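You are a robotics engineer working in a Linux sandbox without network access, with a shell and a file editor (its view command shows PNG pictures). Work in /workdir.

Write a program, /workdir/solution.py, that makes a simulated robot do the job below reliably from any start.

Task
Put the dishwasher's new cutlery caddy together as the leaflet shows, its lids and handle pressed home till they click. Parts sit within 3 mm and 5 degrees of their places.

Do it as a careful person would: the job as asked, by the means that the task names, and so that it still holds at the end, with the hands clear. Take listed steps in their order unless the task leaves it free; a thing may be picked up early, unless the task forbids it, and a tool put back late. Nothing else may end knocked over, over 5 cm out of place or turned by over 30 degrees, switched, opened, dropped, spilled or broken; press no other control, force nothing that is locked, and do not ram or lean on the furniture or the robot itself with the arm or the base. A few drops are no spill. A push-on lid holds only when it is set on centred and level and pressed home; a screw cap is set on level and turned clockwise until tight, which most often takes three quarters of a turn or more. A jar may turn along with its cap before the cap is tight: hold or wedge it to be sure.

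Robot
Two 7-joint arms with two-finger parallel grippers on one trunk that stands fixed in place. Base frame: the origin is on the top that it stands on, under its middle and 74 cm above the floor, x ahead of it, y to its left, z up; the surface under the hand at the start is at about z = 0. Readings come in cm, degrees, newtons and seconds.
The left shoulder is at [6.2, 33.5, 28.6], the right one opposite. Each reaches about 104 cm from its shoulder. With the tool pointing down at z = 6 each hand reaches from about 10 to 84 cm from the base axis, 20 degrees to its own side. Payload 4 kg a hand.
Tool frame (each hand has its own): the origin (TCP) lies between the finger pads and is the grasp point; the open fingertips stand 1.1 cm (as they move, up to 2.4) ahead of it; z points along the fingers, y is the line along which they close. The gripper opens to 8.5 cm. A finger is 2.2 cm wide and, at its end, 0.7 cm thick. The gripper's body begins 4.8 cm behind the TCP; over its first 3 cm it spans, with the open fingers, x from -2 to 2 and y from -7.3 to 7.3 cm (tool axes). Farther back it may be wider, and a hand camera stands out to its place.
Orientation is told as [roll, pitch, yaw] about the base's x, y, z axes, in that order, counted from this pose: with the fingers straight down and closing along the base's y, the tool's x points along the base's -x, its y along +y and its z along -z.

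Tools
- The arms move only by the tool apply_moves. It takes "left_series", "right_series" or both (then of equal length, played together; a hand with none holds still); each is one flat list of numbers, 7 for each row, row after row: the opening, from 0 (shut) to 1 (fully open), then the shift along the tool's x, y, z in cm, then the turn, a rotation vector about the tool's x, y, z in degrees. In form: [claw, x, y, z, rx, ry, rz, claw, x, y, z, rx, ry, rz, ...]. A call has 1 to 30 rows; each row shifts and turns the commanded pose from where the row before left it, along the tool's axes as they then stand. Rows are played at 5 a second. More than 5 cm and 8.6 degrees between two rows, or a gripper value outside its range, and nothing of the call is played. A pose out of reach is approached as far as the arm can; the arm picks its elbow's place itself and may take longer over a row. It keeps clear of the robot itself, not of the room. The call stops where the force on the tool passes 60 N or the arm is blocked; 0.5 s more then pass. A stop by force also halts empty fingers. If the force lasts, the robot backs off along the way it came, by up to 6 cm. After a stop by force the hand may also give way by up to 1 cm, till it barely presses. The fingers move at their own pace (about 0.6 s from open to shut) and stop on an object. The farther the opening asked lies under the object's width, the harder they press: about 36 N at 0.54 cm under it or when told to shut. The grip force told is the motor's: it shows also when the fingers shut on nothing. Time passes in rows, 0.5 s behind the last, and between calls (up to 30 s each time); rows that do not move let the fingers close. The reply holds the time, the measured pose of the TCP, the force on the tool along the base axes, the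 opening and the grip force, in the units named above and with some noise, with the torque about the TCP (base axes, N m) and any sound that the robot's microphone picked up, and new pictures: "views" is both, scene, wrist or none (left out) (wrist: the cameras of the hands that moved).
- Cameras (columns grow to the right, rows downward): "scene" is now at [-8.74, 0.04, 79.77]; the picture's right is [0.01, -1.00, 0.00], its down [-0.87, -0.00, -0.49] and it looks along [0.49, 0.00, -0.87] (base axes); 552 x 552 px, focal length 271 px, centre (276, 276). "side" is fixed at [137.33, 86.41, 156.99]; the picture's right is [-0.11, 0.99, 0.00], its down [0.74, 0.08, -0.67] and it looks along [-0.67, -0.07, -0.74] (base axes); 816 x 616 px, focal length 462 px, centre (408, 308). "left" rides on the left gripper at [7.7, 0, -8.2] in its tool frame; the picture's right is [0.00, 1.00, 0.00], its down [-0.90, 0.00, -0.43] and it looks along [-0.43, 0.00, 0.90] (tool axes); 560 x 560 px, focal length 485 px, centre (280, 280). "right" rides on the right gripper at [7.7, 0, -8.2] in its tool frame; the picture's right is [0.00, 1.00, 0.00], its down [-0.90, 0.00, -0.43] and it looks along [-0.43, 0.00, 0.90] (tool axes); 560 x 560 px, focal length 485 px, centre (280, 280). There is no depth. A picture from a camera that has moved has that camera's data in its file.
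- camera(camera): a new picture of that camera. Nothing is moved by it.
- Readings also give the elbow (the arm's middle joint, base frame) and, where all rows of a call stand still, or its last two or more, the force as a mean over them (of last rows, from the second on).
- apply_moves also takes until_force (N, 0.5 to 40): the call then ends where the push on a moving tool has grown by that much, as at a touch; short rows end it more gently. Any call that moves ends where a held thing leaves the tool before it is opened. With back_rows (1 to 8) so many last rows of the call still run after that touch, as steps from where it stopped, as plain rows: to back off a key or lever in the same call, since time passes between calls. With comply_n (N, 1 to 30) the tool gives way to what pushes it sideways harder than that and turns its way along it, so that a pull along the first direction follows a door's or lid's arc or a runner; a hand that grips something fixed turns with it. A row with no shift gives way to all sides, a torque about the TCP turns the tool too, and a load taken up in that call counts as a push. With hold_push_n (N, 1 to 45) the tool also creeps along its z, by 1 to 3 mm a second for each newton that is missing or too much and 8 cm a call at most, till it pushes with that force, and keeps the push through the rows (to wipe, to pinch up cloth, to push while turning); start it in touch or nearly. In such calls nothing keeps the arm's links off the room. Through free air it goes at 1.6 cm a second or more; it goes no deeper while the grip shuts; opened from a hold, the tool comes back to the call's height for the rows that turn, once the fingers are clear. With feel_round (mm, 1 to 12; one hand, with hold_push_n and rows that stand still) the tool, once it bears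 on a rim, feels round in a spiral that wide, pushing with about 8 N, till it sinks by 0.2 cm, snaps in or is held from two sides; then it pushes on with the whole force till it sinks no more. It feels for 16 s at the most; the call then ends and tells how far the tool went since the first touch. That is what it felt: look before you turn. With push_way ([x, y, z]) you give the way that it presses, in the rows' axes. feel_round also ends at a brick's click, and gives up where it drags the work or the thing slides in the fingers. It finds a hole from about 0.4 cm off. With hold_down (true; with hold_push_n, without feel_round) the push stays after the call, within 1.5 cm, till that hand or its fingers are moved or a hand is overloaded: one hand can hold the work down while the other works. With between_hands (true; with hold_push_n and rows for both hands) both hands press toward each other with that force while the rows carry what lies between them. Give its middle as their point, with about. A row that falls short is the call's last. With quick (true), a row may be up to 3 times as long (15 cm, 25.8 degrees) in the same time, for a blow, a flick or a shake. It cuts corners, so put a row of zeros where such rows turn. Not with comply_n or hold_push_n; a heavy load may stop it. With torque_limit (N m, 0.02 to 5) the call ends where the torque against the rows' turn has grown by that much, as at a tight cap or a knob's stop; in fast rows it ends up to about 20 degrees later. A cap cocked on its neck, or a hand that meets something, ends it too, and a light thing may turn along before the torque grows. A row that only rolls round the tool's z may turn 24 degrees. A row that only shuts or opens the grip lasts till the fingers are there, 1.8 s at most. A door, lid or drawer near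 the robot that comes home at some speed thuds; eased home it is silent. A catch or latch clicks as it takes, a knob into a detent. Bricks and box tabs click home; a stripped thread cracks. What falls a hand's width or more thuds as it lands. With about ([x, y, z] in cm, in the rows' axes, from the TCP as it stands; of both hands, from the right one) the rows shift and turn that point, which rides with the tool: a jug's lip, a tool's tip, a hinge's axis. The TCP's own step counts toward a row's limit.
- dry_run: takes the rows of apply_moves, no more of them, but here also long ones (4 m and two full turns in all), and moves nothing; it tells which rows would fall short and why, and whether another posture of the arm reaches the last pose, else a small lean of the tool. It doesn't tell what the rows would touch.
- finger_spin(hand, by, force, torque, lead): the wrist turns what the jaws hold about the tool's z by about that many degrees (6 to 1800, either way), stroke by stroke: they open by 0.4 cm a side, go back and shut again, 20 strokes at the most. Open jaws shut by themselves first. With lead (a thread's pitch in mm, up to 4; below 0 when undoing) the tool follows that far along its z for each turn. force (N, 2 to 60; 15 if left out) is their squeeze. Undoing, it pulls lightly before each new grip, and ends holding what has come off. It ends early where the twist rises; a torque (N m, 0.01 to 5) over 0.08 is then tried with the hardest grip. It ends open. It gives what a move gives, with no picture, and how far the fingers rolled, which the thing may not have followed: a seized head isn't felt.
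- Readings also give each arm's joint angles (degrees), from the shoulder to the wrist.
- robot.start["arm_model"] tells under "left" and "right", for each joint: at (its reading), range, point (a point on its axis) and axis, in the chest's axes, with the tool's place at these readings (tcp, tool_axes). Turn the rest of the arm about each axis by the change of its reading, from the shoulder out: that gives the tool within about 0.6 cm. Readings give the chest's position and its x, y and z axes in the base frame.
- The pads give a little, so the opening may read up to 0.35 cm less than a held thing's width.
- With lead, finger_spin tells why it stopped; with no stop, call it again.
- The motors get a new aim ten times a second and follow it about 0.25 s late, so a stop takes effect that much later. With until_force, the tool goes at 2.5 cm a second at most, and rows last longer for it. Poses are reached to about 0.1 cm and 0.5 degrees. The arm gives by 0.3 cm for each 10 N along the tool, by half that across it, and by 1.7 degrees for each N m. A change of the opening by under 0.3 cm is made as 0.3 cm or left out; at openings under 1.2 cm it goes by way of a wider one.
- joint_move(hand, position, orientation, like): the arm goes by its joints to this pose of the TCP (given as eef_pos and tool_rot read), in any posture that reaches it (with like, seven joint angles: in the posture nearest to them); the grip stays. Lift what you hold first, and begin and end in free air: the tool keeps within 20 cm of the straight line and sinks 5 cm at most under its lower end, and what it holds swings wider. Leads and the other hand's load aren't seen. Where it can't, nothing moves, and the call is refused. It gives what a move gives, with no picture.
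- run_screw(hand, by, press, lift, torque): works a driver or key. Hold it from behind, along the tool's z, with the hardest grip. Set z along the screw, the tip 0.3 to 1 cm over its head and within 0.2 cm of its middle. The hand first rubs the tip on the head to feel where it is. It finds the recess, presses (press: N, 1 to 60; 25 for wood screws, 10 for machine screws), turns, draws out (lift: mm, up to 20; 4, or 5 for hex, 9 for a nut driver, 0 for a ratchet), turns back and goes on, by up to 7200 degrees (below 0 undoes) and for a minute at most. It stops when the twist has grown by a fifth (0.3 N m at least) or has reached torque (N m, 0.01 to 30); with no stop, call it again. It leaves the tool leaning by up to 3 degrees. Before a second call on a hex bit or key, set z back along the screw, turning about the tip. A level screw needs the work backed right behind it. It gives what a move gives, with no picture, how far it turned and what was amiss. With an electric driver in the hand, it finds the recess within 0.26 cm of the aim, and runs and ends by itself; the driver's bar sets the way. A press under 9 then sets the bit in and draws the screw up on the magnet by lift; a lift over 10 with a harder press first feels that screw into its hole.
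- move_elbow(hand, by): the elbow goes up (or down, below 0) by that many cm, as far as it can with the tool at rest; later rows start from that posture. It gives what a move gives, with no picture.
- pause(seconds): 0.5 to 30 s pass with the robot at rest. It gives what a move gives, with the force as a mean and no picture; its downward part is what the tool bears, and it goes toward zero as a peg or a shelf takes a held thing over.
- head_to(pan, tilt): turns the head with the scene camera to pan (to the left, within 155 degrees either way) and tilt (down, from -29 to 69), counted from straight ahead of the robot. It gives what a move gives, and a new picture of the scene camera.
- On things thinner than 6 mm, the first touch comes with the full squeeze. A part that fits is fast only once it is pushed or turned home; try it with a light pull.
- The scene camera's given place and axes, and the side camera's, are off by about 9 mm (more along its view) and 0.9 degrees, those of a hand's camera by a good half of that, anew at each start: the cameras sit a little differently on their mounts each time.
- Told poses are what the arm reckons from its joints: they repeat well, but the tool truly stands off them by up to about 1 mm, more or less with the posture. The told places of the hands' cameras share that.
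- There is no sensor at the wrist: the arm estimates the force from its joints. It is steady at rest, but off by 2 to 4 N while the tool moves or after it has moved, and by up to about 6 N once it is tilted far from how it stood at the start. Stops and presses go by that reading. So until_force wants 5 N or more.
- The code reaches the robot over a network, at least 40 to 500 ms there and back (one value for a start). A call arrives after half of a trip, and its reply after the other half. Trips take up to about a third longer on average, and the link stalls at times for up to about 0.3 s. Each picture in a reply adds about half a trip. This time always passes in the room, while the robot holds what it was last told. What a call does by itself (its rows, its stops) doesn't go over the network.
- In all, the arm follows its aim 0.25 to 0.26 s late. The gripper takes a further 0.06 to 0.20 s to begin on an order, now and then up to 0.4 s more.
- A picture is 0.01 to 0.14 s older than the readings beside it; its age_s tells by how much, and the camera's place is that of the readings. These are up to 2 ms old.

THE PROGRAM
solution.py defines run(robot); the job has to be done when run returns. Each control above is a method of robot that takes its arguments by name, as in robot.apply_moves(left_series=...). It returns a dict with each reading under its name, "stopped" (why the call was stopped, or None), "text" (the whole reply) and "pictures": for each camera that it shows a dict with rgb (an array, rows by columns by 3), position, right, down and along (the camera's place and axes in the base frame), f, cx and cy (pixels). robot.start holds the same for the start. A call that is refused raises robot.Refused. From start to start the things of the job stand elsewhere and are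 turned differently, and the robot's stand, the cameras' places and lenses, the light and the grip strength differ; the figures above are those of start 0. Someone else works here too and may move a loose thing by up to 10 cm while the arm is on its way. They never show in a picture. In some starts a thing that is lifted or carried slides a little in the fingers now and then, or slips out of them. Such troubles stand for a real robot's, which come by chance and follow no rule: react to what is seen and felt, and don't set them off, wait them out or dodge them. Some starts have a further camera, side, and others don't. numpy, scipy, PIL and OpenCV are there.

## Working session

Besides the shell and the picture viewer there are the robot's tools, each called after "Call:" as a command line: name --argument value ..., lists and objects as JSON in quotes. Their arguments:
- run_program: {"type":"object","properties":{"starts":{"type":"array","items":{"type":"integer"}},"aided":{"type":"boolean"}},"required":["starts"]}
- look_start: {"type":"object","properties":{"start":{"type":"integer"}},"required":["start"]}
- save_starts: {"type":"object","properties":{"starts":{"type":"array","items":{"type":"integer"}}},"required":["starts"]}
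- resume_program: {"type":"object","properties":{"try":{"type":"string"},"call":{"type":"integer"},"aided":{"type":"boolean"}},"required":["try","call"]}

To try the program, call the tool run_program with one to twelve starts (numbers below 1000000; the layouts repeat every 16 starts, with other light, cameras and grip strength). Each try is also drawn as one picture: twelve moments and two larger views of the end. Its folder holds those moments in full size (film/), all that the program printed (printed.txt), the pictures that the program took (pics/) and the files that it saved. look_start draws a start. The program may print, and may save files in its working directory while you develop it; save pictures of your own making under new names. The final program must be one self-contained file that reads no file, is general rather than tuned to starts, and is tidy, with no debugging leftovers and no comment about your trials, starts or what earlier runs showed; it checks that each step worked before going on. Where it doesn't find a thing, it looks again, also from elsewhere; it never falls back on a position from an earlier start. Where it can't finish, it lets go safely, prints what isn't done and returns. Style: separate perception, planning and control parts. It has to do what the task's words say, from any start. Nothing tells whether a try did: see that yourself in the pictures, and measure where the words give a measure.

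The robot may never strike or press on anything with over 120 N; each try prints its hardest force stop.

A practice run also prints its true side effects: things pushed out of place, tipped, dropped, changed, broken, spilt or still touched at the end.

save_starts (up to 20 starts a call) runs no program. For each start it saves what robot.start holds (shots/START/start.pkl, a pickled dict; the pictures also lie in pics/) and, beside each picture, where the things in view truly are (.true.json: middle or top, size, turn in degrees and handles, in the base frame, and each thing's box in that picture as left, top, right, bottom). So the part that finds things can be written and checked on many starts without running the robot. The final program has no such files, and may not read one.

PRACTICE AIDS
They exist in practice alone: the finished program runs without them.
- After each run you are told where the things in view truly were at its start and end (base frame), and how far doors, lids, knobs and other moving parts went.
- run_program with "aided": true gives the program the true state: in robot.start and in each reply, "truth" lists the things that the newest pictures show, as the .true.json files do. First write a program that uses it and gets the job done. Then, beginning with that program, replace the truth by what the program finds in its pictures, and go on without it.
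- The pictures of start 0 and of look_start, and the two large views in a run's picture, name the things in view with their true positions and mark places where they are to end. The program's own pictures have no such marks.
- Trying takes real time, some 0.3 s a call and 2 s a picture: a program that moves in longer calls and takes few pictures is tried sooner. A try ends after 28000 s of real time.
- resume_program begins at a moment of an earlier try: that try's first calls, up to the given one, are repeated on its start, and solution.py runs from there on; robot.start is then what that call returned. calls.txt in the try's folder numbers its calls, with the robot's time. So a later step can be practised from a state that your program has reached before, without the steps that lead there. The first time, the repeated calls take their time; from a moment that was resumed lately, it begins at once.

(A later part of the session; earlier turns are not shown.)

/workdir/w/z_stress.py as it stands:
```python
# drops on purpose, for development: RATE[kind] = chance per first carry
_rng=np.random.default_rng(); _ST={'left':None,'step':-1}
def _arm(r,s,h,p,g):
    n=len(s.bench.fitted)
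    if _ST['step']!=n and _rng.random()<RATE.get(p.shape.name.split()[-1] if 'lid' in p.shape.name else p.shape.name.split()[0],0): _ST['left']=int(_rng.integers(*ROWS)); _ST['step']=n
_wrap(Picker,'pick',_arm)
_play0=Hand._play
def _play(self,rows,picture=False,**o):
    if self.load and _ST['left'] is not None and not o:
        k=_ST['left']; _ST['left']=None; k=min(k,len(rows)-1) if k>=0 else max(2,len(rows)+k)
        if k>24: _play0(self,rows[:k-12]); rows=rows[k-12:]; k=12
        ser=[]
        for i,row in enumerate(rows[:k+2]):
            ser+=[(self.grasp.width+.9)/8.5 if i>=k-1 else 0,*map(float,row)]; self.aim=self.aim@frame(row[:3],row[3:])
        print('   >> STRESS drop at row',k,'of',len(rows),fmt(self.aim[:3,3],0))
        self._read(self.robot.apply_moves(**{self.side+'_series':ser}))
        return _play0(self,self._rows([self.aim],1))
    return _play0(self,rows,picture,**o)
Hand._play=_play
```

```bash
cd /workdir; grep -n "#" runs/041_start4/trace.txt | tail -60 | cut -c1-220; ls runs/041_start4 | head -30; cat w/seg.sh w/pv.py w/t13.py w/st.py w/rs.py
```

```text
351:      #357 fit[fit_nearby] shell 0.19/44 d[-0.03 0.01 -0.01 -0.00 0.00 0.01] at[30.89 0.02 10.32]
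352:      #357 fit[fit_nearby] shell 0.21/44 d[-0.01 -0.09 0.03 -0.01 0.00 0.14] at[30.91 0.13 10.36]
353:      #357 fit[fit_nearby] shell 0.11/44 d[-0.02 0.03 -0.01 0.00 -0.00 0.04] at[30.89 -0.15 10.33]
354:      #357 fit[hover] shell 0.95/39 d[-0.01 -0.00 -0.02 -0.00 0.00 -0.01] at[31.10 0.01 10.32]
355:   #357 t=677.7 hover r [28.33 3.03 16.64] rot[0.2, -5.8, -89.8] F[2.5, -0.9, -0.9] o=2.92 | true [28.4, 2.8, 14.4] yaw -90.0 tilt 0 rel [-0.00 0.07 2.25]
357:   #359 t=680.5 push([-0.00 -0.00 -2.68],6) free r [28.31 3.03 13.89] rot[0.2, -5.8, -89.8] F[3.4, 1.5, -0.3] o=3.2 | true [28.4, 2.8, 11.6] yaw -90.0 tilt 0 rel [0.00 0.09 2.30]
358:   #360 t=681.4 centre err[0.03 -0.02] rot[-0.2 -0.1 -0.0] r [28.21 3.10 13.87] rot[0.2, -5.8, -89.8] F[4.2, 0.1, 0.1] o=3.2 | true [28.3, 2.9, 11.6] yaw -90.0 tilt 0 rel [0.03 0.09 2.27]
359:   #361 t=683.5 push([-0.00 -0.00 -1.40],6) HIT r [28.22 3.17 13.25] rot[0.1, -5.8, -89.8] F[3.3, 0.0, 0.2] o=3.2 | true [28.3, 3.0, 11.0] yaw -90.0 tilt 0 rel [0.06 0.08 2.25]
361:   #362 t=686.1 push([-0.00 -0.00 -4.00],25) HIT r [28.15 3.14 13.05] rot[0.1, -5.6, -89.8] F[2.8, -1.5, -0.4] o=3.2 | true [28.3, 2.9, 10.9] yaw -90.0 tilt 0 rel [-0.03 0.15 2.16]
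362:   #364 t=687.9 opening(4.6) r [28.26 3.14 13.02] rot[0.1, -5.6, -89.8] F[4.1, -0.3, -2.0] o=4.6
363:   #365 t=689.2 lift(5.0) r [28.20 3.12 18.07] rot[0.1, -5.5, -89.8] F[2.1, 0.7, -3.1] o=4.56
364:      #367 refine shell 0.92/344 at[31.06 -0.02 10.33] h0.3 t0.0
365:      #367 fit[seated] blue lid 0.94/113 d[-0.02 0.02 -0.13 -0.07 -0.02 -0.14] at[28.13 2.94 10.49]
366:== orange lid [2.90 -8.85 0.30] # 367 t 694.5 real 992
367:   -- work # 367
368:      #369 refine orange lid 0.97/287 at[17.26 5.41 1.62] h2.5 t0.1
369:      #369 take right grasp[0.0 0.0 2.6] z[0.0 -0.0 -1.0] w0.5 d1.3 sk0.0 FINAL at[17 5 4] dir[0.0 0.0 -1.0]
370:      #370 fit[take] orange lid 0.94/512 d[0.02 0.00 0.05 -0.03 -0.14 -0.02] at[17.28 5.41 1.67]
371:      #370 fit[take] orange lid 0.91/225 d[0.01 -0.00 0.01 -0.00 -0.00 -0.00] at[17.29 5.41 1.67]
372:   #372 t=704.4 push([-0.00 -0.00 -2.30],8) free r [17.31 5.36 4.26] rot[0.1, 0.3, -177.3] F[1.7, -1.7, -1.1] o=2.0
373:   #372 t=704.4 centre err[0.04 -0.05] rot[-0.1 0.1 -0.2] r [17.31 5.36 4.26] rot[0.1, 0.3, -177.3] F[1.7, -1.7, -1.1] o=2.0
374:   #373 t=705.4 opening(0.0) r [17.31 5.37 4.25] rot[0.1, 0.3, -177.3] F[1.6, -1.6, -1.1] o=0.48
375:   #374 t=706.6 lift(4.0) r [17.34 5.38 8.26] rot[0.1, 0.3, -177.3] F[0.4, -1.5, -3.1] o=0.48 | true [17.4, 5.4, 6.0] yaw -87.0 tilt 0 rel [0.05 -0.02 2.26]
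378:   -- review # 377
379:   #378 t=712.0 lift(9.3) r [34.10 -8.89 26.03] rot[-0.1, -0.2, -179.7] F[0.7, -0.8, -2.0] o=0.0
380:      #380 refine shell 0.94/328 at[31.08 -0.00 10.34] h0.2 t0.0
381:      #380 fit[seated] orange lid 0.06/166 d[-0.09 0.13 -0.02 0.01 -0.00 -0.21] at[33.93 -8.71 10.62]
382:   >> #390 locate[hunt] of 751 0.88/531 mid[29.08 -4.51 12.39] h19 t16 | true [29.2, -4.5, 12.2] yaw -69.0 tilt 16
383:   >> #400 locate[study] of 722 0.75/639 mid[29.08 -4.47 12.35] h19 t16 | true [29.2, -4.5, 12.2] yaw -69.0 tilt 16
384:   >> #410 locate[hunt] of 472 0.78/412 mid[29.08 -4.51 12.36] h19 t17 | true [29.2, -4.5, 12.2] yaw -69.0 tilt 16
385:   >> #420 locate[study] of 706 0.73/669 mid[29.08 -4.51 12.34] h19 t17 | true [29.2, -4.5, 12.2] yaw -69.0 tilt 16
386:   >> #430 locate[hunt] of 741 0.76/380 mid[29.09 -4.48 12.42] h19 t16 | true [29.2, -4.5, 12.2] yaw -69.0 tilt 16
387:   >> #440 locate[study] of 712 0.72/678 mid[29.10 -4.48 12.40] h19 t17 | true [29.2, -4.5, 12.2] yaw -69.0 tilt 16
388:   >> #450 locate[hunt] of 617 0.79/298 mid[29.11 -4.48 12.37] h19 t17 | true [29.2, -4.5, 12.2] yaw -69.0 tilt 16
389:   >> #460 locate[study] of 787 0.71/689 mid[29.08 -4.47 12.36] h19 t16 | true [29.2, -4.5, 12.2] yaw -69.0 tilt 16
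390:   >> #472 locate[hunt] of 1074 0.81/487 mid[29.07 -4.54 12.41] h19 t17 | true [29.2, -4.5, 12.2] yaw -69.0 tilt 16
391:   >> #482 locate[study] of 871 0.78/765 mid[29.10 -4.52 12.40] h19 t16 | true [29.2, -4.5, 12.2] yaw -69.0 tilt 16
392:   >> #492 locate[hunt] of 353 none
393:   >> #504 locate[hunt] of 89 none
394:   >> #514 locate[hunt] of 708 0.91/558 mid[29.08 -4.50 12.35] h19 t16 | true [29.2, -4.5, 12.2] yaw -69.0 tilt 16
395:   >> #524 locate[study] of 679 0.78/639 mid[29.09 -4.50 12.33] h19 t17 | true [29.2, -4.5, 12.2] yaw -69.0 tilt 16
396:   >> #534 locate[hunt] of 346 none
397:   >> #546 locate[hunt] of 309 0.88/81 mid[29.12 -4.62 12.20] h19 t16 | true [29.2, -4.5, 12.2] yaw -69.0 tilt 16
398:   >> #556 locate[study] of 887 0.82/801 mid[29.07 -4.50 12.38] h19 t17 | true [29.2, -4.5, 12.2] yaw -69.0 tilt 16
399:      #561 refine orange lid 0.81/256 at[8.24 -17.04 1.60] h-76.0 t0.0
400:   >> #569 locate[hunt] of 515 0.89/366 mid[29.11 -4.52 12.37] h19 t16 | true [29.2, -4.5, 12.2] yaw -69.0 tilt 16
401:   >> #579 locate[study] of 681 0.74/653 mid[29.10 -4.50 12.35] h19 t16 | true [29.2, -4.5, 12.2] yaw -69.0 tilt 16
402:   >> #591 locate[hunt] of 297 none
403:   >> #603 locate[hunt] of 33 none
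405:   >> #616 locate[hunt] of 292 none
407:   -- review # 616
408:      #619 refine shell 0.96/340 at[31.09 0.05 10.30] h0.4 t0.0
409:      #619 fit[seated] orange lid 0.10/137 d[0.09 -0.08 0.02 -0.00 -0.00 -0.06] at[34.13 -8.86 10.62]
410:   >> #633 locate[hunt] of 689 0.89/541 mid[29.09 -4.51 12.38] h19 t16 | true [29.2, -4.5, 12.2] yaw -69.0 tilt 16
411:   >> #643 locate[study] of 713 0.75/640 mid[29.09 -4.49 12.37] h19 t16 | true [29.2, -4.5, 12.2] yaw -69.0 tilt 16
412:   >> #653 locate[hunt] of 479 0.78/406 mid[29.10 -4.50 12.40] h19 t17 | true [29.2, -4.5, 12.2] yaw -69.0 tilt 16
413:   >> #663 locate[study] of 732 0.73/682 mid[29.10 -4.50 12.36] h19 t17 | true [29.2, -4.5, 12.2] yaw -69.0 tilt 16
414:   >> #673 locate[hunt] of 646 0.78/366 mid[28.96 -4.36 12.24] h19 t16 | true [29.2, -4.5, 12.2] yaw -69.0 tilt 16
415:   >> #683 locate[study] of 593 0.69/583 mid[29.10 -4.49 12.40] h19 t17 | true [29.2, -4.5, 12.2] yaw -69.0 tilt 16
416:   >> #693 locate[hunt] of 590 0.79/289 mid[29.08 -4.50 12.33] h19 t16 | true [29.2, -4.5, 12.2] yaw -69.0 tilt 16
calls.txt
film
film.png
log.pkl
pics
printed.txt
solution.py
state119.pkl
state140.pkl
state165.pkl
state176.pkl
state181.pkl
state186.pkl
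state191.pkl
state202.pkl
state226.pkl
state247.pkl
state258.pkl
state283.pkl
state313.pkl
state333.pkl
state367.pkl
state377.pkl
state60.pkl
state616.pkl
state82.pkl
trace.txt
#!/bin/sh
# seg.sh RUN FROM TO [width]: trace lines between two call numbers, compact
python3 - "$@" <<'P'
import sys,re,glob
run,a,b=sys.argv[1],int(sys.argv[2]),int(sys.argv[3]); W=int(sys.argv[4]) if len(sys.argv)>4 else 170; n=0
for l in open(glob.glob(f'/workdir/runs/{run}*')[0]+'/trace.txt'):
    m=re.search(r'(?:# ?|!! )(\d+)',l); n=int(m.group(1)) if m else n
    if a<=n<=b:
        l=re.sub(r' +',' ',l.strip()); l=re.sub(r't=\S+ ','',l); l=l.replace('-0.00','0').replace('0.00','0').replace('cross divider','cross').replace('long divider','long').replace(', ',' ').replace('; the commanded pose is now the measured one','')
        print(l[:W])
P
# pv.py RUN k1 k2 ... : the pictures of these calls
exec(open('/workdir/w/st.py').read())
L=load(sys.argv[1]); ims=[]; S=int(os.environ.get('S',300))
for k in map(int,sys.argv[2:]):
    while not L[k][2].get('pictures'): k-=1
    ims.append(draw(mkview(L[k][2]),[],size=S,label=str(k)))
sheet(ims,min(4,len(ims)))
exec(open('/workdir/w/st.py').read())
run,last,shape,rng,sc=sys.argv[1],int(sys.argv[2]),eval(sys.argv[3]),float(sys.argv[4]),int(sys.argv[5])
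V,P0,P,scr,T,hands,b,L=sightcase(run,last,shape,rng,sc)
print(len(P0),len(P),[ (t['name'],t['centre'],t['yaw'],t['tilt']) for t in L[last][2].get('truth',[]) if shape.name.split()[0] in t['name']])
look=FALLEN[shape]
f0=fit_pose
def fit_pose(*a,**k):
    r=f0(*a,**k); held,near=(inside_any(look.model.solids,place(inverse(r.pose),P),g).sum() for g in(.3,1.2)); print(len(a[1]),'%.2f'%r.support,r.points,held,near,fmt(vec(r.pose),1)); globals().setdefault('F',[]).append((r.support*(2*held-near+30),r.pose)); return r
guess=state(run,sc)[3]['astray']; guess=guess.pose if guess else frame()
t=time.time(); r=locate(shape,V,P,guess,scr); print(r,time.time()-t)
best=max(F,key=lambda e:e[0])[1]
im=draw(V[0],[(look.model,best)],scr,size=500); 
im2=draw(V[0],[],size=500)
for q in V[0].pixels(P): cv2.circle(im2,tuple((500-q*500/560).astype(int)),1,(0,255,0),-1)
sheet([im,im2],2)
exec(open('/workdir/w/dev.py').read())
class FH:
    def __init__(s,side,start):
        s.side=side; m=start['arm_model'][side]; s.shoulder=np.add(start['chest position'],m['point'][1])
def state(run,call=None):
    d=glob.glob(f'/workdir/runs/{run}*')[0]; L=load(run)
    fs=sorted(glob.glob(d+'/state*.pkl'),key=lambda f:int(f.split('state')[-1][:-4]))
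    st=pickle.load(open(fs[-1] if call is None else d+f'/state{call}.pkl','rb'))
    hands=[FH(s,L[0][2]) for s in('left','right')]; b=Bench([h.shoulder for h in hands]); S={s.name:s for s in LOOKS}; P=lambda p:p and Part(S[p[0]],*p[1:])
    for h,(l,g) in zip(hands,st['loads']): h.load=P(l); h.grasp=g and Grasp(**g)
    b.note_shell(st['shell']); b.clutter=st.get('clutter',b.clutter); b.back=st['back']; b.leaflet=st.get('leaflet') and Box(*st['leaflet']); b.fixtures=[Box(*x) for x in st['fixtures']]; b.loose=[P(p) for p in st['loose']]; b.fitted=[P(p) for p in st['fitted']]
    st['astray']=P(st['astray']); st['M']=dict(zip(('left','right'),st['mounts']))
    return L,hands,b,st
def sightcase(run,last,shape,range_,statecall,n=5):
    """the stereo set that ends at this call"""
    L,hands,b,st=state(run,statecall); ks=[k for k in range(last+1) if L[k][2].get('pictures')][-n:]
    V=[mkview(L[k][2],mount=st['M']) for k in ks]; h=[c for c in L[ks[0]][2]['pictures']][0]; o='left' if h=='right' else 'right'
    T=toolpose(L[ks[0]][2],o); scr=[x.grown(.1) for x in b.boxes()]+[x.grown(.15).moved(T) for x in hand_boxes(L[ks[0]][2][o+'_opening'])]
    P0=surface_points(V,range_); return V,P0,tinted(shape,V[0],b.unexplained(P0,scr)),scr,T,hands,b,L
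def why(hands,b,part,seat):
    import collections; n=collections.Counter(); obstacles,floor=b.obstacles(without=part),ground(min(BOARD_TOP,part.lowest()+.1)); best=[]
    for g in FINAL_GRASPS[part.shape]+([] if part.upright else catches(part.shape)):
        tool=part.stance()@g.entry
        if tool[2,2]>=-.5: n['steep']+=1; continue
        if min(grasp_cost(h,g,tool,seat,[]) for h in hands)==np.inf: n['strain']+=1; continue
        bx=hand_boxes(g.opening)
        if clearance([tool],bx,[floor])<=-.25: n['floor']+=1; continue
        c=clearance([shifted(tool,z=z) for z in range(0,15,2)] if part.upright else part.pose@np.array(g.approach),bx,obstacles); best.append((c,g))
        n['ok' if c>.25 else 'obst']+=1
    print(dict(n))
    for c,g in sorted(best,key=lambda e:-e[0])[:6]: print('  %.2f'%c,fmt(g.pose[:3,3],1),fmt(g.pose[:3,2],1),'w%.1f d%.1f sk%d'%(g.width,g.depth,g.skew),'cost %.1f'%g.cost,leads_on(part.shape,g))
# rs.py RUN:CALL[:steps[:w]] ... : one experiment that carries on from any of these saved states (w = begin with work, not review)
import sys,glob,pickle,os
S={}
for a in sys.argv[1:]:
    run,call,steps,mode=(a.split(':')+['1','r'][len(a.split(':'))-2:])
    d=glob.glob(f'/workdir/runs/{run}*')[0]; raw=open(f'{d}/state{call}.pkl','rb').read(); L=pickle.load(open(d+'/log.pkl','rb'))
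    k=int(call)
    while 'left_eef_pos' not in L[k][2]: k-=1
    r=L[k][2]; S[(r['t'],*r['left_eef_pos'],*r['right_eef_pos'])]=(raw,int(steps),mode=='r')
    print('resume',os.path.basename(d),'call',pickle.loads(raw)['call'])
open('/workdir/w/x_r.py','w').write(f'''STATES={S!r}
def experiment(robot):
    r=robot.start; key=min(STATES,key=lambda k:np.abs(np.subtract(k,(r['t'],*r['left_eef_pos'],*r['right_eef_pos']))).sum()); raw,steps,review=STATES[key]
    carry_on(restore(robot,raw),steps,review)
''')
if os.environ.get('RATE'): open('/workdir/w/x_r.py','a').write(f"RATE={os.environ['RATE']}; ROWS={os.environ.get('ROWS','(2,14)')}\n"+open('/workdir/w/z_stress.py').read())
os.system('/workdir/w/mkx.sh /workdir/w/x_r.py')
```

```bash
cd /workdir; cat src/e_planning.py; cat src/d_grasps.py
```

```text
# ----------------------------------------------------------------------------------------------
# Planning: what is where, and how the arms get there
# ----------------------------------------------------------------------------------------------

UPPER_ARM, FOREARM, WRIST_IN_TOOL = 42.1, 31.4, (0, 0, -31.0)
SHOWN = unit((-0.5, 0, 0.85))       # the direction from which a held part is seen best

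# The leaflet's steps: each part's seat in the shell's frame, whose y runs along the shell.
STEPS = (
    [(LONG_DIVIDER, frame((0, 0, -0.05), (0, 0, 90)))]
    + [(CROSS_DIVIDER, frame((0, row * CELL_PITCH, -0.05))) for row in (0, 1, -1)]
    + [(BLUE_LID, frame((2.9 * side, row * CELL_PITCH, 0.3))) for side in (1, -1) for row in (-0.5, 0.5)]
    + [(ORANGE_LID, frame((2.9 * side, -1.5 * side * CELL_PITCH, 0.3))) for side in (1, -1)]
    + [(HANDLE, frame((0, 0, 7.7), (0, 0, 90)))])


@dataclass(eq=False)
class Part:
    shape: Shape
    pose: np.ndarray
    upright: bool = True    # whether it stands on the board or the table as it did at first

    def boxes(self):
        model = FALLEN[self.shape].model if self.shape in SLOTS else self.shape
        return [box.moved(self.pose) for box in model.solids]

    def moved(self, pose):
        return Part(self.shape, pose @ self.pose, upright=False)

    def face(self):
        return self.pose @ FALLEN[self.shape].sides[0]

    def stance(self):
        """Its pose without the lean that its clips allow."""
        return level(self.pose) if self.upright and self.shape in CLIPS else self.pose

    def lowest(self):
        return corners_of(self.boxes())[:, 2].min()


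class Bench:
    """What is known of the table: the shell, the loose parts and, in the shell's frame, the fitted ones."""

    def __init__(self, shoulders):
        self.shell = None
        self.loose, self.fitted = [], []
        self.back = 42.0        # up to this distance ahead the table is known to hold only parts
        self.sides = np.array([-90.0, 90.0])    # between which the leaflet stands
        self.leaflet = None     # the slab under its face, once that has been seen
        self.clutter = np.zeros((0, 3))     # points on unknown things round the part that was last studied
        self.fixtures = [Box.spanning((x - 5, x + 5), (y - 5, y + 5), (0, z + 6))
                         for x, y, z in [*shoulders, (0, 0, 40)]]

    def note_shell(self, pose):
        if not self.shell:
            self.sides = pose[1, 3] + np.array([-31, 31])
        self.shell = Part(SHELL, frame(pose[:3, 3], (0, 0, wrapped(heading(pose), 180))))

    def note(self, part):
        self.loose.append(part)
        if part.upright and part.shape in CLIPS:
            self.fixtures += [box.moved(part.stance()) for box in CLIPS[part.shape]]
            self.back = max(self.back, corners_of(part.boxes())[:, 0].max() + 3)

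    def forget(self, part):
        self.loose = [other for other in self.loose if other is not part]

    def has_room(self, part):
        """Whether a part could be where it seems to be without running through a known thing."""
        known = self.boxes() + (self.shell.boxes() if part.upright else [])
        return (all(distance(other.pose, part.pose) > 2 for other in self.loose if other.shape is part.shape)
                and clearance([frame()], part.boxes(), known) > -0.39 and part.lowest() > -0.7)

    def on_caddy(self, part):
        return clearance([frame()], part.boxes(), self.shell.boxes()) < 0.3

    def covers(self):
        """The fitted lids and the handle, which hide parts of the caddy from above, in the shell's frame."""
        return [box for part in self.fitted if part.shape not in SLOTS for box in part.boxes()]

    def boxes(self, without=None):
        caddy = SHELL_WALLS + [box for part in self.fitted for box in part.boxes()]
        return ([box for part in self.loose if part is not without for box in part.boxes()]
                + ([box.moved(self.shell.pose) for box in caddy] if self.shell else []))

    def behind(self):
        """The room behind the parts, where the leaflet leans."""
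        return self.leaflet or Box.spanning((0, 30), self.sides, (-20, 31)).moved(frame((self.back, 0, 0), (0, 30, 0)))

    def obstacles(self, without=None):
        """All known things, with the clips and the robot's posts."""
        return self.boxes(without) + self.fixtures + [self.behind()]

    def unexplained(self, points, known):
        """Those points that lie neither on the table, the board or the leaflet nor on some known boxes."""
        if not self.leaflet:
            self.leaflet = leaning_sheet(points[self.behind().contains(points)], self.sides)
        points = points[(points[:, 2] > 0.25) & (np.abs(points[:, 2] - BOARD_TOP) > 0.2)]
        points = points[~inside_any([*known, *self.fixtures, SHELL_FLOOR.moved(self.shell.pose)], points, 0.45)]
        return points[~inside_any([self.leaflet], points, 0.3)] if self.leaflet else points


def ground(height):
    return Box.spanning((-50, 150), (-150, 150), (-50, height))


def posture(shoulder, tool):
    """The angles of an arm with its elbow up: its bearing, shoulder, elbow, forearm roll, wrist bend and wrist turn."""
    reach = place(tool, WRIST_IN_TOOL) - shoulder
    span = np.linalg.norm(reach)
    bearing = np.arctan2(reach[1], reach[0])
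    elbow = np.arccos(np.clip((span ** 2 - UPPER_ARM ** 2 - FOREARM ** 2) / (2 * UPPER_ARM * FOREARM), -1, 1))
    upper = np.arccos(reach[2] / span) - np.arctan2(FOREARM * np.sin(elbow), UPPER_ARM + FOREARM * np.cos(elbow))
    level_part = complex(*tool[:2, 2]) * np.exp(-1j * bearing)
    in_plane = complex(tool[2, 2], level_part.real) * np.exp(-1j * (upper + elbow))
    roll, bend = np.arctan2(level_part.imag, in_plane.imag), np.arccos(np.clip(in_plane.real, -1, 1))
    twist = np.arctan2(tool[1, 0] + tool[0, 1], tool[0, 0] - tool[1, 1])
    return (*np.degrees([bearing, upper, elbow, roll, bend]), wrapped(np.degrees(twist - bearing)))


def strain(shoulder, tool):
    """How awkward a pose is for an arm: 0 when easy, infinite when out of its reach."""
    bearing, upper, elbow, roll, bend, turn = posture(shoulder, tool)
    if (abs(bearing) > 115 or upper < -25 or not 25 < elbow < 142 or abs(roll) > 95 or bend > 111
            or abs(turn) > 150 or tool[2, 2] > 0.2):
        return np.inf
    excess = np.array([(15 - upper) / 10, (elbow - 132) / 10, (50 - elbow) / 15, (abs(roll) - 55) / 15,
                       (bend - 100) / 10, (30 - bend) / 10, (abs(turn) - 110) / 40, (tool[2, 2] + 0.5) * 2])
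    return float((np.maximum(excess, 0) ** 2).sum() + 0.1 * (turn / 150) ** 2)


def limbs(shoulder, tool):
    """Points along an arm, from its shoulder to its hand."""
    bearing, upper = posture(shoulder, tool)[:2]
    elbow = place(frame(shoulder, (0, 0, bearing)) @ frame(turn=(0, upper, 0)), UPPER_ARM * UP)
    joints = np.array([shoulder, elbow, place(tool, WRIST_IN_TOOL), place(tool, (0, 0, -10))])
    return np.linspace(joints[:-1], joints[1:], 9).reshape(-1, 3)


def gap_between(first, second):
    return np.linalg.norm(first[:, None] - second, axis=2).min()


def crowding(first, second):
    """How much two arms are in each other's way: 0 when far apart, infinite when about to touch."""
    gap = gap_between(first, second)
    return np.inf if gap < 13 else max(0.0, (19 - gap) / 2) ** 2


def cheapest_first(ranked):
    """The options of a list that gives each with its cost, but for those that are out of the question."""
    return [option for cost, option in sorted(ranked, key=lambda entry: entry[0]) if cost < np.inf]


def between(shoulder, start, goal, arc):
    """Poses on the way to the goal, straight or in an arc round the shoulder, that keep the wrist in its range."""
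    first, last = posture(shoulder, start), posture(shoulder, goal)
    swing = last[0] - first[0]
    spin = swing + last[-1] - first[-1]
    rest = turn_between(start, frame(turn=(0, 0, -spin)) @ goal)
    radii = [np.linalg.norm((place(pose, WRIST_IN_TOOL) - shoulder)[:2]) for pose in (start, goal)]
    length = max(distance(start, goal), np.radians(abs(swing)) * np.mean(radii) if arc else 0)
    count = int(max(1, np.ceil(length / 4.5), np.ceil((abs(spin) + np.linalg.norm(rest)) / 8.4)))
    poses = []
    for share in np.arange(1, count + 1) / count:
        pose = frame(turn=(0, 0, share * spin)) @ start @ frame(turn=share * rest)
        pose[:3, 3] = start[:3, 3] + share * (goal[:3, 3] - start[:3, 3])
        if arc:
            wrist = place(frame(shoulder, (0, 0, first[0] + share * swing)), (np.interp(share, (0, 1), radii), 0, 0))
            pose[:2, 3] += (wrist - place(pose, WRIST_IN_TOOL))[:2]
        poses.append(pose)
    return poses


def routes(shoulder, start, goal, boxes, obstacles):
    """Ways up, across and down, each at the lowest height that leaves room under the hand and its load."""
    lowest = max(start[2, 3], goal[2, 3])
    for arc in (True, False):
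        for height in np.arange(lowest, max(lowest + 1, 50), 1.0):
            above = at_height(start, height)
            across = [above] + between(shoulder, above, at_height(goal, height), arc)
            if clearance(across, boxes, obstacles + [ground(BOARD_TOP + HANDLE_HEIGHT)]) > 2.5:
                descent = [at_height(goal, z) for z in np.arange(goal[2, 3], height + 1, 2.0)]
                if clearance(descent, boxes, obstacles) > 0.8:
                    yield across + [goal]
                break


def escapes(shoulder, start, boxes, obstacles, other_arm):
    """Short ways out of a tight spot that come no nearer to anything, those to the roomiest poses first."""
    def tightness(pose):
        return (min(strain(shoulder, pose), 15) + max(0, 19 - gap_between(limbs(shoulder, pose), other_arm))
                + 10 - 2 * clearance([pose], boxes, obstacles))

    plumb = swung(start[:3, 2], -UP, start[:3, 3]) @ start
    straighter = between(shoulder, start, plumb, arc=False)[:3][-1]
    margin, ranked = min(1.0, clearance([start], boxes, obstacles) - 0.05), []
    for pose, *shift in itertools.product((start, straighter), (-7, 0, 7), (-7, 0, 7), (0, 7)):
        poses = between(shoulder, start, shifted(pose, *shift), arc=False)
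        if tightness(poses[-1]) < tightness(start) - 1 and clearance(poses, boxes, obstacles) > margin:
            ranked.append((tightness(poses[-1]) + np.linalg.norm(shift) / 20, poses))
    return cheapest_first(ranked)


def waiting_places(hand, bench):
    """Where a hand waits while the other works: far out at its side or, with a part, over the board."""
    (x, y), side = hand.shoulder[:2], np.sign(hand.shoulder[1])
    spots = [(x + ahead, y + aside * side, 30) for ahead, aside in ((22, 46), (30, 30), (34, 18))]
    if hand.load:
        spots = [(41, bench.shell.pose[1, 3] + aside * side, 27) for aside in (25, 31, 37)]
    return [pointing_down(spot, bearing * side) for spot in spots for bearing in (0, 60)]


def aimed_at(tool, point, range_):
    """The tool pose, turned like the given one, whose camera has the point in the middle of its picture."""
    return shifted(tool, *(point - place(tool @ CAMERA_IN_TOOL, (0, 0, range_))))


def viewpoints(shoulder, other_arm, point, range_, wish):
    """Poses from which a hand's camera sees a point, by ease and by what a wish makes of turn, lean and eye."""
    bearing = np.degrees(np.arctan2(point[1] - shoulder[1], point[0] - shoulder[0]))
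    tips, ranked = [*range(-60, -10, 10), *range(-10, 25, 5), *range(25, 90, 10)], []
    for spin, tip in itertools.product(range(-135, 136, 15), tips):
        tool = aimed_at(pointing_down((0, 0, 0), bearing + spin, tip), point, range_)
        cost = strain(shoulder, tool) + wish(spin, tip, (tool @ CAMERA_IN_TOOL)[:3, 3])
        if cost < np.inf:
            ranked.append((cost + crowding(limbs(shoulder, tool), other_arm), tool))
    return cheapest_first(ranked)


def from_above(turn=None, lean=25.0):
    """The wish for a view with the hand turned and leaning about so."""
    def wish(spin, tip, _):
        if not -10 <= tip <= 25:
            return np.inf
        return ((tip - lean) / 20) ** 2 + (0 if turn is None else ((spin - turn) / 25) ** 2)
    return wish


def from_across(pose, first_eye):
    """The wish for a view from above that is shifted across a part's length against an earlier one."""
    def slants(eye):
        along, across, above = place(inverse(pose), eye)
        return np.degrees(np.arctan2((along, across), above))

    def wish(_, __, eye):
        along, across = slants(eye)
        return ((abs(across - slants(first_eye)[1]) - 25) / 5) ** 2 + (across / 30) ** 2 + (along / 20) ** 2
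    return wish


def facing(part, screens, backdrop, other_eyes):
    """The wish for a free view down on a part's broad side, not against a backdrop and away from other eyes."""
    face, rows = part.face(), FALLEN[part.shape].model.outline.rows
    points = place(part.pose, rows[::len(rows) // 40, :3])
    others = np.array([unit(eye - face[:3, 3]) for eye in other_eyes])

    def wish(_, __, eye):
        sight = unit(eye - face[:3, 3])
        if sight[2] < 0.55:
            return np.inf
        hidden = np.any([box.hides(eye, points) for box in screens], axis=0).mean()
        beyond = points + (points - eye) * points[:, 2:] / (eye[2] - points[:, 2:])
        square_on = sight @ face[:3, 2]
        return (6 * hidden + 4 * backdrop.hides(eye, beyond).mean() + 12 * max(0, 0.8 - abs(square_on)) ** 2
                + (part.shape in LIDS and square_on < 0) + 100 * (np.maximum(0, others @ sight - 0.8) ** 2).sum())
    return wish


def placing(shoulder, seat, grip):
    """Of a seat's two ways round, the one that is easier for the arm, and its strain."""
    def cost(pose):
        return strain(shoulder, shifted(pose @ inverse(grip), z=6))
    best = min(seat, seat @ frame(turn=(0, 0, 180)), key=cost)
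    return best, cost(best)


def grasp_cost(hand, grasp, tool, seat, failures):
    """What speaks against taking a part with the tool at this pose, to bring it to its seat."""
    if grasp.final:
        onward = placing(hand.shoulder, seat, inverse(grasp.pose))[1]
    else:
        onward = 6 + opposition(grasp.pose[:3, 2], -UP)
    again = sum(distance(tool, failed) < 1.5 and angle_between(tool, failed) < 25 for failed in failures)
    return grasp.cost + strain(hand.shoulder, tool) + strain(hand.shoulder, backed(tool, 10)) + onward + 3 * again


def grasp_options(hands, bench, part, seat, failures):
    """The ways to take a part up from where it is, easiest first: each a hand and its grasp."""
    ranked = []
    for grasp in FINAL_GRASPS[part.shape] + ([] if part.upright and part.shape in CLIPS else catches(part.shape)):
        tool = part.stance() @ grasp.entry
        if tool[2, 2] < -0.5:
            nearby = (np.linalg.norm(bench.clutter - place(tool, (0, 0, 1)), axis=1) < 3 + grasp.opening / 2).sum()
            ranked += [(grasp_cost(hand, grasp, tool, seat, failures) + distance(frame(hand.shoulder), tool) / 15
                        + min(nearby / 10, 5), (hand, grasp)) for hand in hands]
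    obstacles, floor = bench.obstacles(without=part), ground(min(BOARD_TOP, part.lowest() + 0.1))
    second_best = []
    for hand, grasp in cheapest_first(ranked):
        tool, boxes = part.stance() @ grasp.entry, hand_boxes(grasp.opening)
        straight_down = part.upright and grasp.final
        poses = [shifted(tool, z=z) for z in range(0, 15, 2)] if straight_down else part.pose @ np.array(grasp.approach)
        if clearance([tool], boxes, [floor]) > -0.25 and clearance(poses, boxes, obstacles) > 0.25:
            if leads_on(part.shape, grasp):
                yield hand, grasp
            else:
                second_best.append((hand, grasp))
    yield from second_best


def way_out(tool, boxes, obstacles):
    """The direction in which a part that has just been gripped comes free best."""
    def room(way):
        out = [shifted(tool, *(by * way)) for by in (1, 2, 3.5, 5)]
        poses = out + [shifted(out[-1], z=z) for z in range(2, 14, 2)]
        return min(0.3, clearance(poses, boxes, obstacles)) + 0.1 * way[2]
    sideways = [unit((np.cos(angle), np.sin(angle), rise))
                for angle in np.arange(8) * np.pi / 4 for rise in (2, 0.8, 0.3)]
    return max([UP, -tool[:3, 2], *sideways], key=room)


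def free_air(bench):
    """Places over the table at which to look at a part or pass it on, each with a cost if it is over the caddy."""
    return [((x, y, z), 2.0 * (np.linalg.norm((bench.shell.pose[:2, 3] - (x, y)) / (10, 16)) < 1))
            for x, y, z in itertools.product((24, 33, 42), (-18, 0, 18), (24, 32))]


def handovers(giver, taker, bench, seat, failures):
    """The ways to pass a held part on, easiest first: each a pose of the giving tool and the other's grasp."""
    held, normal, ranked = giver.grasp, FALLEN[giver.load.shape].sides[0][:3, 2], []
    turns = [frame(turn=(roll, 0, yaw)) @ frame(turn=(0, spin, 0))
             for roll, yaw, spin in itertools.product((-25, 0, 25), (-25, 0, 25), range(0, 360, 30))]
    for grasp in successors(giver.load.shape, held):
        line = unit(place(grasp.pose, WRIST_IN_TOOL) - place(held.pose, WRIST_IN_TOOL)) * np.sign(taker.shoulder[1])
        lined_up = inverse(from_axes(line, np.eye(3)[np.abs(line).argmin()], grasp.pose[:3, 3]))
        for (spot, risk), turn in itertools.product(free_air(bench), turns):
            pose = frame(spot) @ turn @ lined_up
            edge_on = max(0, 0.8 - abs(SHOWN @ pose[:3, :3] @ normal))
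            cost = strain(giver.shoulder, pose @ held.pose) + risk + 3 * edge_on
            if cost < np.inf:
                ranked.append((cost + grasp_cost(taker, grasp, pose @ grasp.entry, seat, failures), (pose, grasp)))
    obstacles = bench.obstacles()
    for pose, grasp in cheapest_first(ranked):
        apart = crowding(limbs(giver.shoulder, pose @ held.pose), limbs(taker.shoulder, pose @ grasp.entry)) < np.inf
        if apart and clearance(pose @ np.array(grasp.approach), hand_boxes(grasp.opening), obstacles) > 3:
            yield pose @ held.pose, grasp


def resting_places(hand, bench):
    """Tool poses just over free table at which a held part may be put down, a lid upright; the handiest first."""
    obstacles, ranked = bench.obstacles(), []
    for x, y, bearing in itertools.product(range(-14, 9, 4), range(-32, 33, 4), range(0, 360, 45)):
        spot = (*bench.shell.pose[:2, 3] + (x, y), 0)
        upright = sets_down(hand.load.shape, hand.grasp)
        tool = frame(spot, (0, 0, bearing)) @ hand.grasp.pose if upright else pointing_down(spot, bearing)
        tool = shifted(tool, z=BOARD_TOP + 3 - hand.load.moved(tool).lowest())
        cost = strain(hand.shoulder, tool) + strain(hand.shoulder, pointing_down((*spot[:2], 3), 0))
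        if cost < np.inf and clearance([shifted(tool, z=-3)], hand.boxes(), obstacles) > 1:
            room = clearance([shifted(tool, z=-3)], hand.load.boxes(), obstacles)
            ranked.append((cost + distance(tool, hand.pose) / 20 - room, tool))
    return cheapest_first(ranked)


def tap_pattern(step, along, across):
    """Offsets along and across a part, nearest first, at which to feel for its way in."""
    grid = itertools.product(range(-along, along + 1), range(-across, across + 1))
    return step * np.array(sorted(grid, key=lambda spot: (spot[0] / along) ** 2 + (spot[1] / across) ** 2))


# ----------------------------------------------------------------------------------------------
# Planning: the ways to hold a part
# ----------------------------------------------------------------------------------------------

@dataclass(eq=False)
class Grasp:
    pose: np.ndarray        # of the tool in the part's frame, with the fingers shut
    width: float
    opening: float          # of the fingers as they come and go
    depth: float            # how far they reach over the part
    cost: float
    final: bool = False     # whether the part can be set in when it is held so
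    skew: float = 0.0       # by how much the fingers turn the part as they shut

    @property
    def flat(self):
        """Whether the fingertips go down to what the part lies on."""
        return self.depth < 0.5

    def entry(self):
        """The pose to which the tool comes with open fingers."""
        if self.final:
            return self.pose
        pivot = frame((0, 0, finger_reach(self.width) - self.depth / 2), (self.skew, 0, 0))
        return self.pose @ pivot @ frame((0, 0, self.depth / 2 - finger_reach(self.opening)))

    def approach(self):
        return [backed(self.entry, by) for by in (0.5 * self.flat, 1, 2.5, 5, 8, 11)]


def pointing_down(position, bearing, lean=0.0):
    """The tool pose with the camera's side toward a bearing and the fingers leaning toward that side."""
    return frame(position, (0, 0, bearing)) @ frame(turn=(180, 0, 0)) @ frame(turn=(0, lean, 0))


def from_the_top(top, tips, width, opening, bearing=0, cost=0.0):
    """Grasps, straight and leaning, with the fingers between two heights in a part's frame."""
    middle, grasps = (top + tips) / 2, []
    for lean, turn in itertools.product(range(-30, 31, 6), (0, 180)):
        slant = np.radians(abs(lean))
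        beyond = (middle - tips - 1.1 * np.sin(slant)) / np.cos(slant)
        pose = backed(pointing_down((0, 0, middle), bearing + turn, lean), finger_reach(width) - beyond)
        grasps.append(Grasp(pose, width, opening, top - tips, cost + (lean / 15) ** 2, final=True))
    return sorted(grasps, key=lambda grasp: grasp.cost)


FINAL_GRASPS = {
    **dict.fromkeys(SLOTS, from_the_top(0, -3.4, 0.4, 2.2) + from_the_top(0, -1.8, 0.4, 2.2, cost=4)),
    **dict.fromkeys(LIDS, from_the_top(1.5, 0.2, 0.5, 2.0) + from_the_top(1.5, 0.2, 3.1, 4.6, bearing=90, cost=2)),
    HANDLE: from_the_top(0, -2.9, 1.6, 4.0)}


def pinches(box, axis):
    """Grasps across one axis of a box, from all round, that give the pads enough to hold."""
    closing, first, second = np.eye(3)[[axis, (axis + 1) % 3, (axis + 2) % 3]]
    width = 2 * box.half[axis]
    pad = np.array([(x, 0, -z) for x in np.linspace(-1, 1, 9) for z in np.arange(0.05, 3, 0.1)])
    for angle in np.radians(np.arange(0, 360, 22.5)):
        way = np.cos(angle) * first + np.sin(angle) * second
        side = np.cross(closing, way)
        span = max(np.abs(side) @ box.half - 1.1, 0)
        for offset in np.linspace(-span, span, 2 * int(np.ceil(span / 2.2)) + 1):
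            start = box.pose[:3, 3] + offset * side - 30 * way
            enters, leaves = box.crossing(start, way)
            for depth in (0.7, 1.4, 2.6):
                tips = from_axes(closing, way, start + (enters + depth) * way)
                area = 6.6 * (np.abs(place(inverse(box.pose) @ tips, pad)) < box.half).all(1).mean()
                if area < 1.0 or depth > leaves - enters + 1.0:
                    continue
                lever = np.linalg.norm(tips[:2, 3])
                for skew in (0, 22, -22, 44, -44) if width < 1 and depth == 1.4 else (0,):
                    opening = width / np.cos(np.radians(skew)) + depth * np.tan(np.radians(abs(skew))) + 1.8
                    for turn in (0, 180):
                        yield Grasp(backed(tips, finger_reach(width)) @ frame(turn=(0, 0, turn)), width, opening, depth,
                                    1 + 4 / area + lever / 10 + width / 4 + (skew / 22) ** 2, skew=skew)


def hooks(shape, slant=np.radians(30)):
    """Grasps on a divider that lies flat: one finger on its end, the edge of the other in the mouth of a slot."""
    slots, slotted_side = SLOTS[shape]
    half, rise = shape.solids[0].half[::2]
    width = (half - slots[-1] - SLOT_HALF) / np.cos(slant)
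    for end, face, turn in itertools.product((1, -1), repeat=3):
        mouth = np.array([end * (slots[-1] + SLOT_HALF), slotted_side * rise, 0])
        closing = np.array([end * np.cos(slant), -slotted_side * np.sin(slant), 0])
        outward = np.array([end * np.sin(slant), slotted_side * np.cos(slant), 0])
        between_pads = mouth + closing * width / 2 + 0.83 * outward
        middle = frame((0, 0, -rise), (90, 0, 0)) @ from_axes(turn * closing, face * UP, between_pads)
        yield Grasp(backed(middle, finger_reach(width) - 0.15), width - 0.15, width + 2.0, 0.35, 9)


@functools.cache
def catches(shape):
    """The other grasps by which a part can be taken up, however it lies; the best first."""
    grasps = [grasp for box in shape.solids for axis in range(3) if box.half[axis] < 3 for grasp in pinches(box, axis)
              if clearance(grasp.approach[:3], hand_boxes(grasp.opening), shape.solids) > 0.2
              and clearance([grasp.pose], finger_boxes(grasp.width + 0.4), shape.solids) > 0.1]
    return sorted(grasps + (list(hooks(shape)) if shape in SLOTS else []), key=lambda grasp: grasp.cost)


def leaves_room(held, grasp, margin=1.0):
    """Whether a second hand can come to a grasp while the first one holds the part."""
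    holder = [box.moved(held.pose) for box in hand_boxes(held.opening)]
    return clearance(grasp.approach, hand_boxes(grasp.opening), holder) > margin


def opposition(first, second):
    """How awkward it is for two hands to meet with their fingers pointing these ways."""
    return max(0.0, np.degrees(np.arccos(np.clip(first @ second, -1, 1))) - 90) ** 2 / 900


def sets_down(shape, held):
    """Whether a part that is held so can be stood on the table, to be taken up anew."""
    lowest = corners_of([box.moved(held.pose) for box in hand_boxes(held.width)])[:, 2].min()
    return shape in LIDS and held.pose[2, 2] < -0.55 and lowest > -shape.height - 0.1


def leads_on(shape, held):
    """Whether a part that is held so can be set in, be it from the table or by the other hand."""
    return held.final or sets_down(shape, held) or any(leaves_room(held, grasp) for grasp in FINAL_GRASPS[shape])


def successors(shape, held):
    """The grasps with which the other hand may take a part over: final ones, or else such as lead on to one."""
    def cost(grasp):
        return grasp.cost + opposition(grasp.pose[:3, 2], held.pose[:3, 2])

    last = any(leaves_room(held, grasp) for grasp in FINAL_GRASPS[shape])
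    grasps = FINAL_GRASPS[shape] if last else [grasp for grasp in catches(shape) if grasp.depth > 1 and not grasp.skew]
    suited = (grasp for grasp in sorted(grasps, key=cost) if leaves_room(held, grasp) and leads_on(shape, grasp))
    return list(itertools.islice(suited, 12))


def closing_axis(grip):
    """The part's axis along which the fingers close, from its pose in the tool's frame."""
    return int(np.abs(grip[1, :3]).argmax())


def jaws_aligned(grip):
    """A part's pose in the tool's frame once the jaws have centred it and squared it up."""
    closing = grip[:3, closing_axis(grip)]
    aligned = swung(closing, (0, np.sign(closing[1]), 0), grip[:3, 3]) @ grip
    aligned[1, 3] = 0
    return aligned
```

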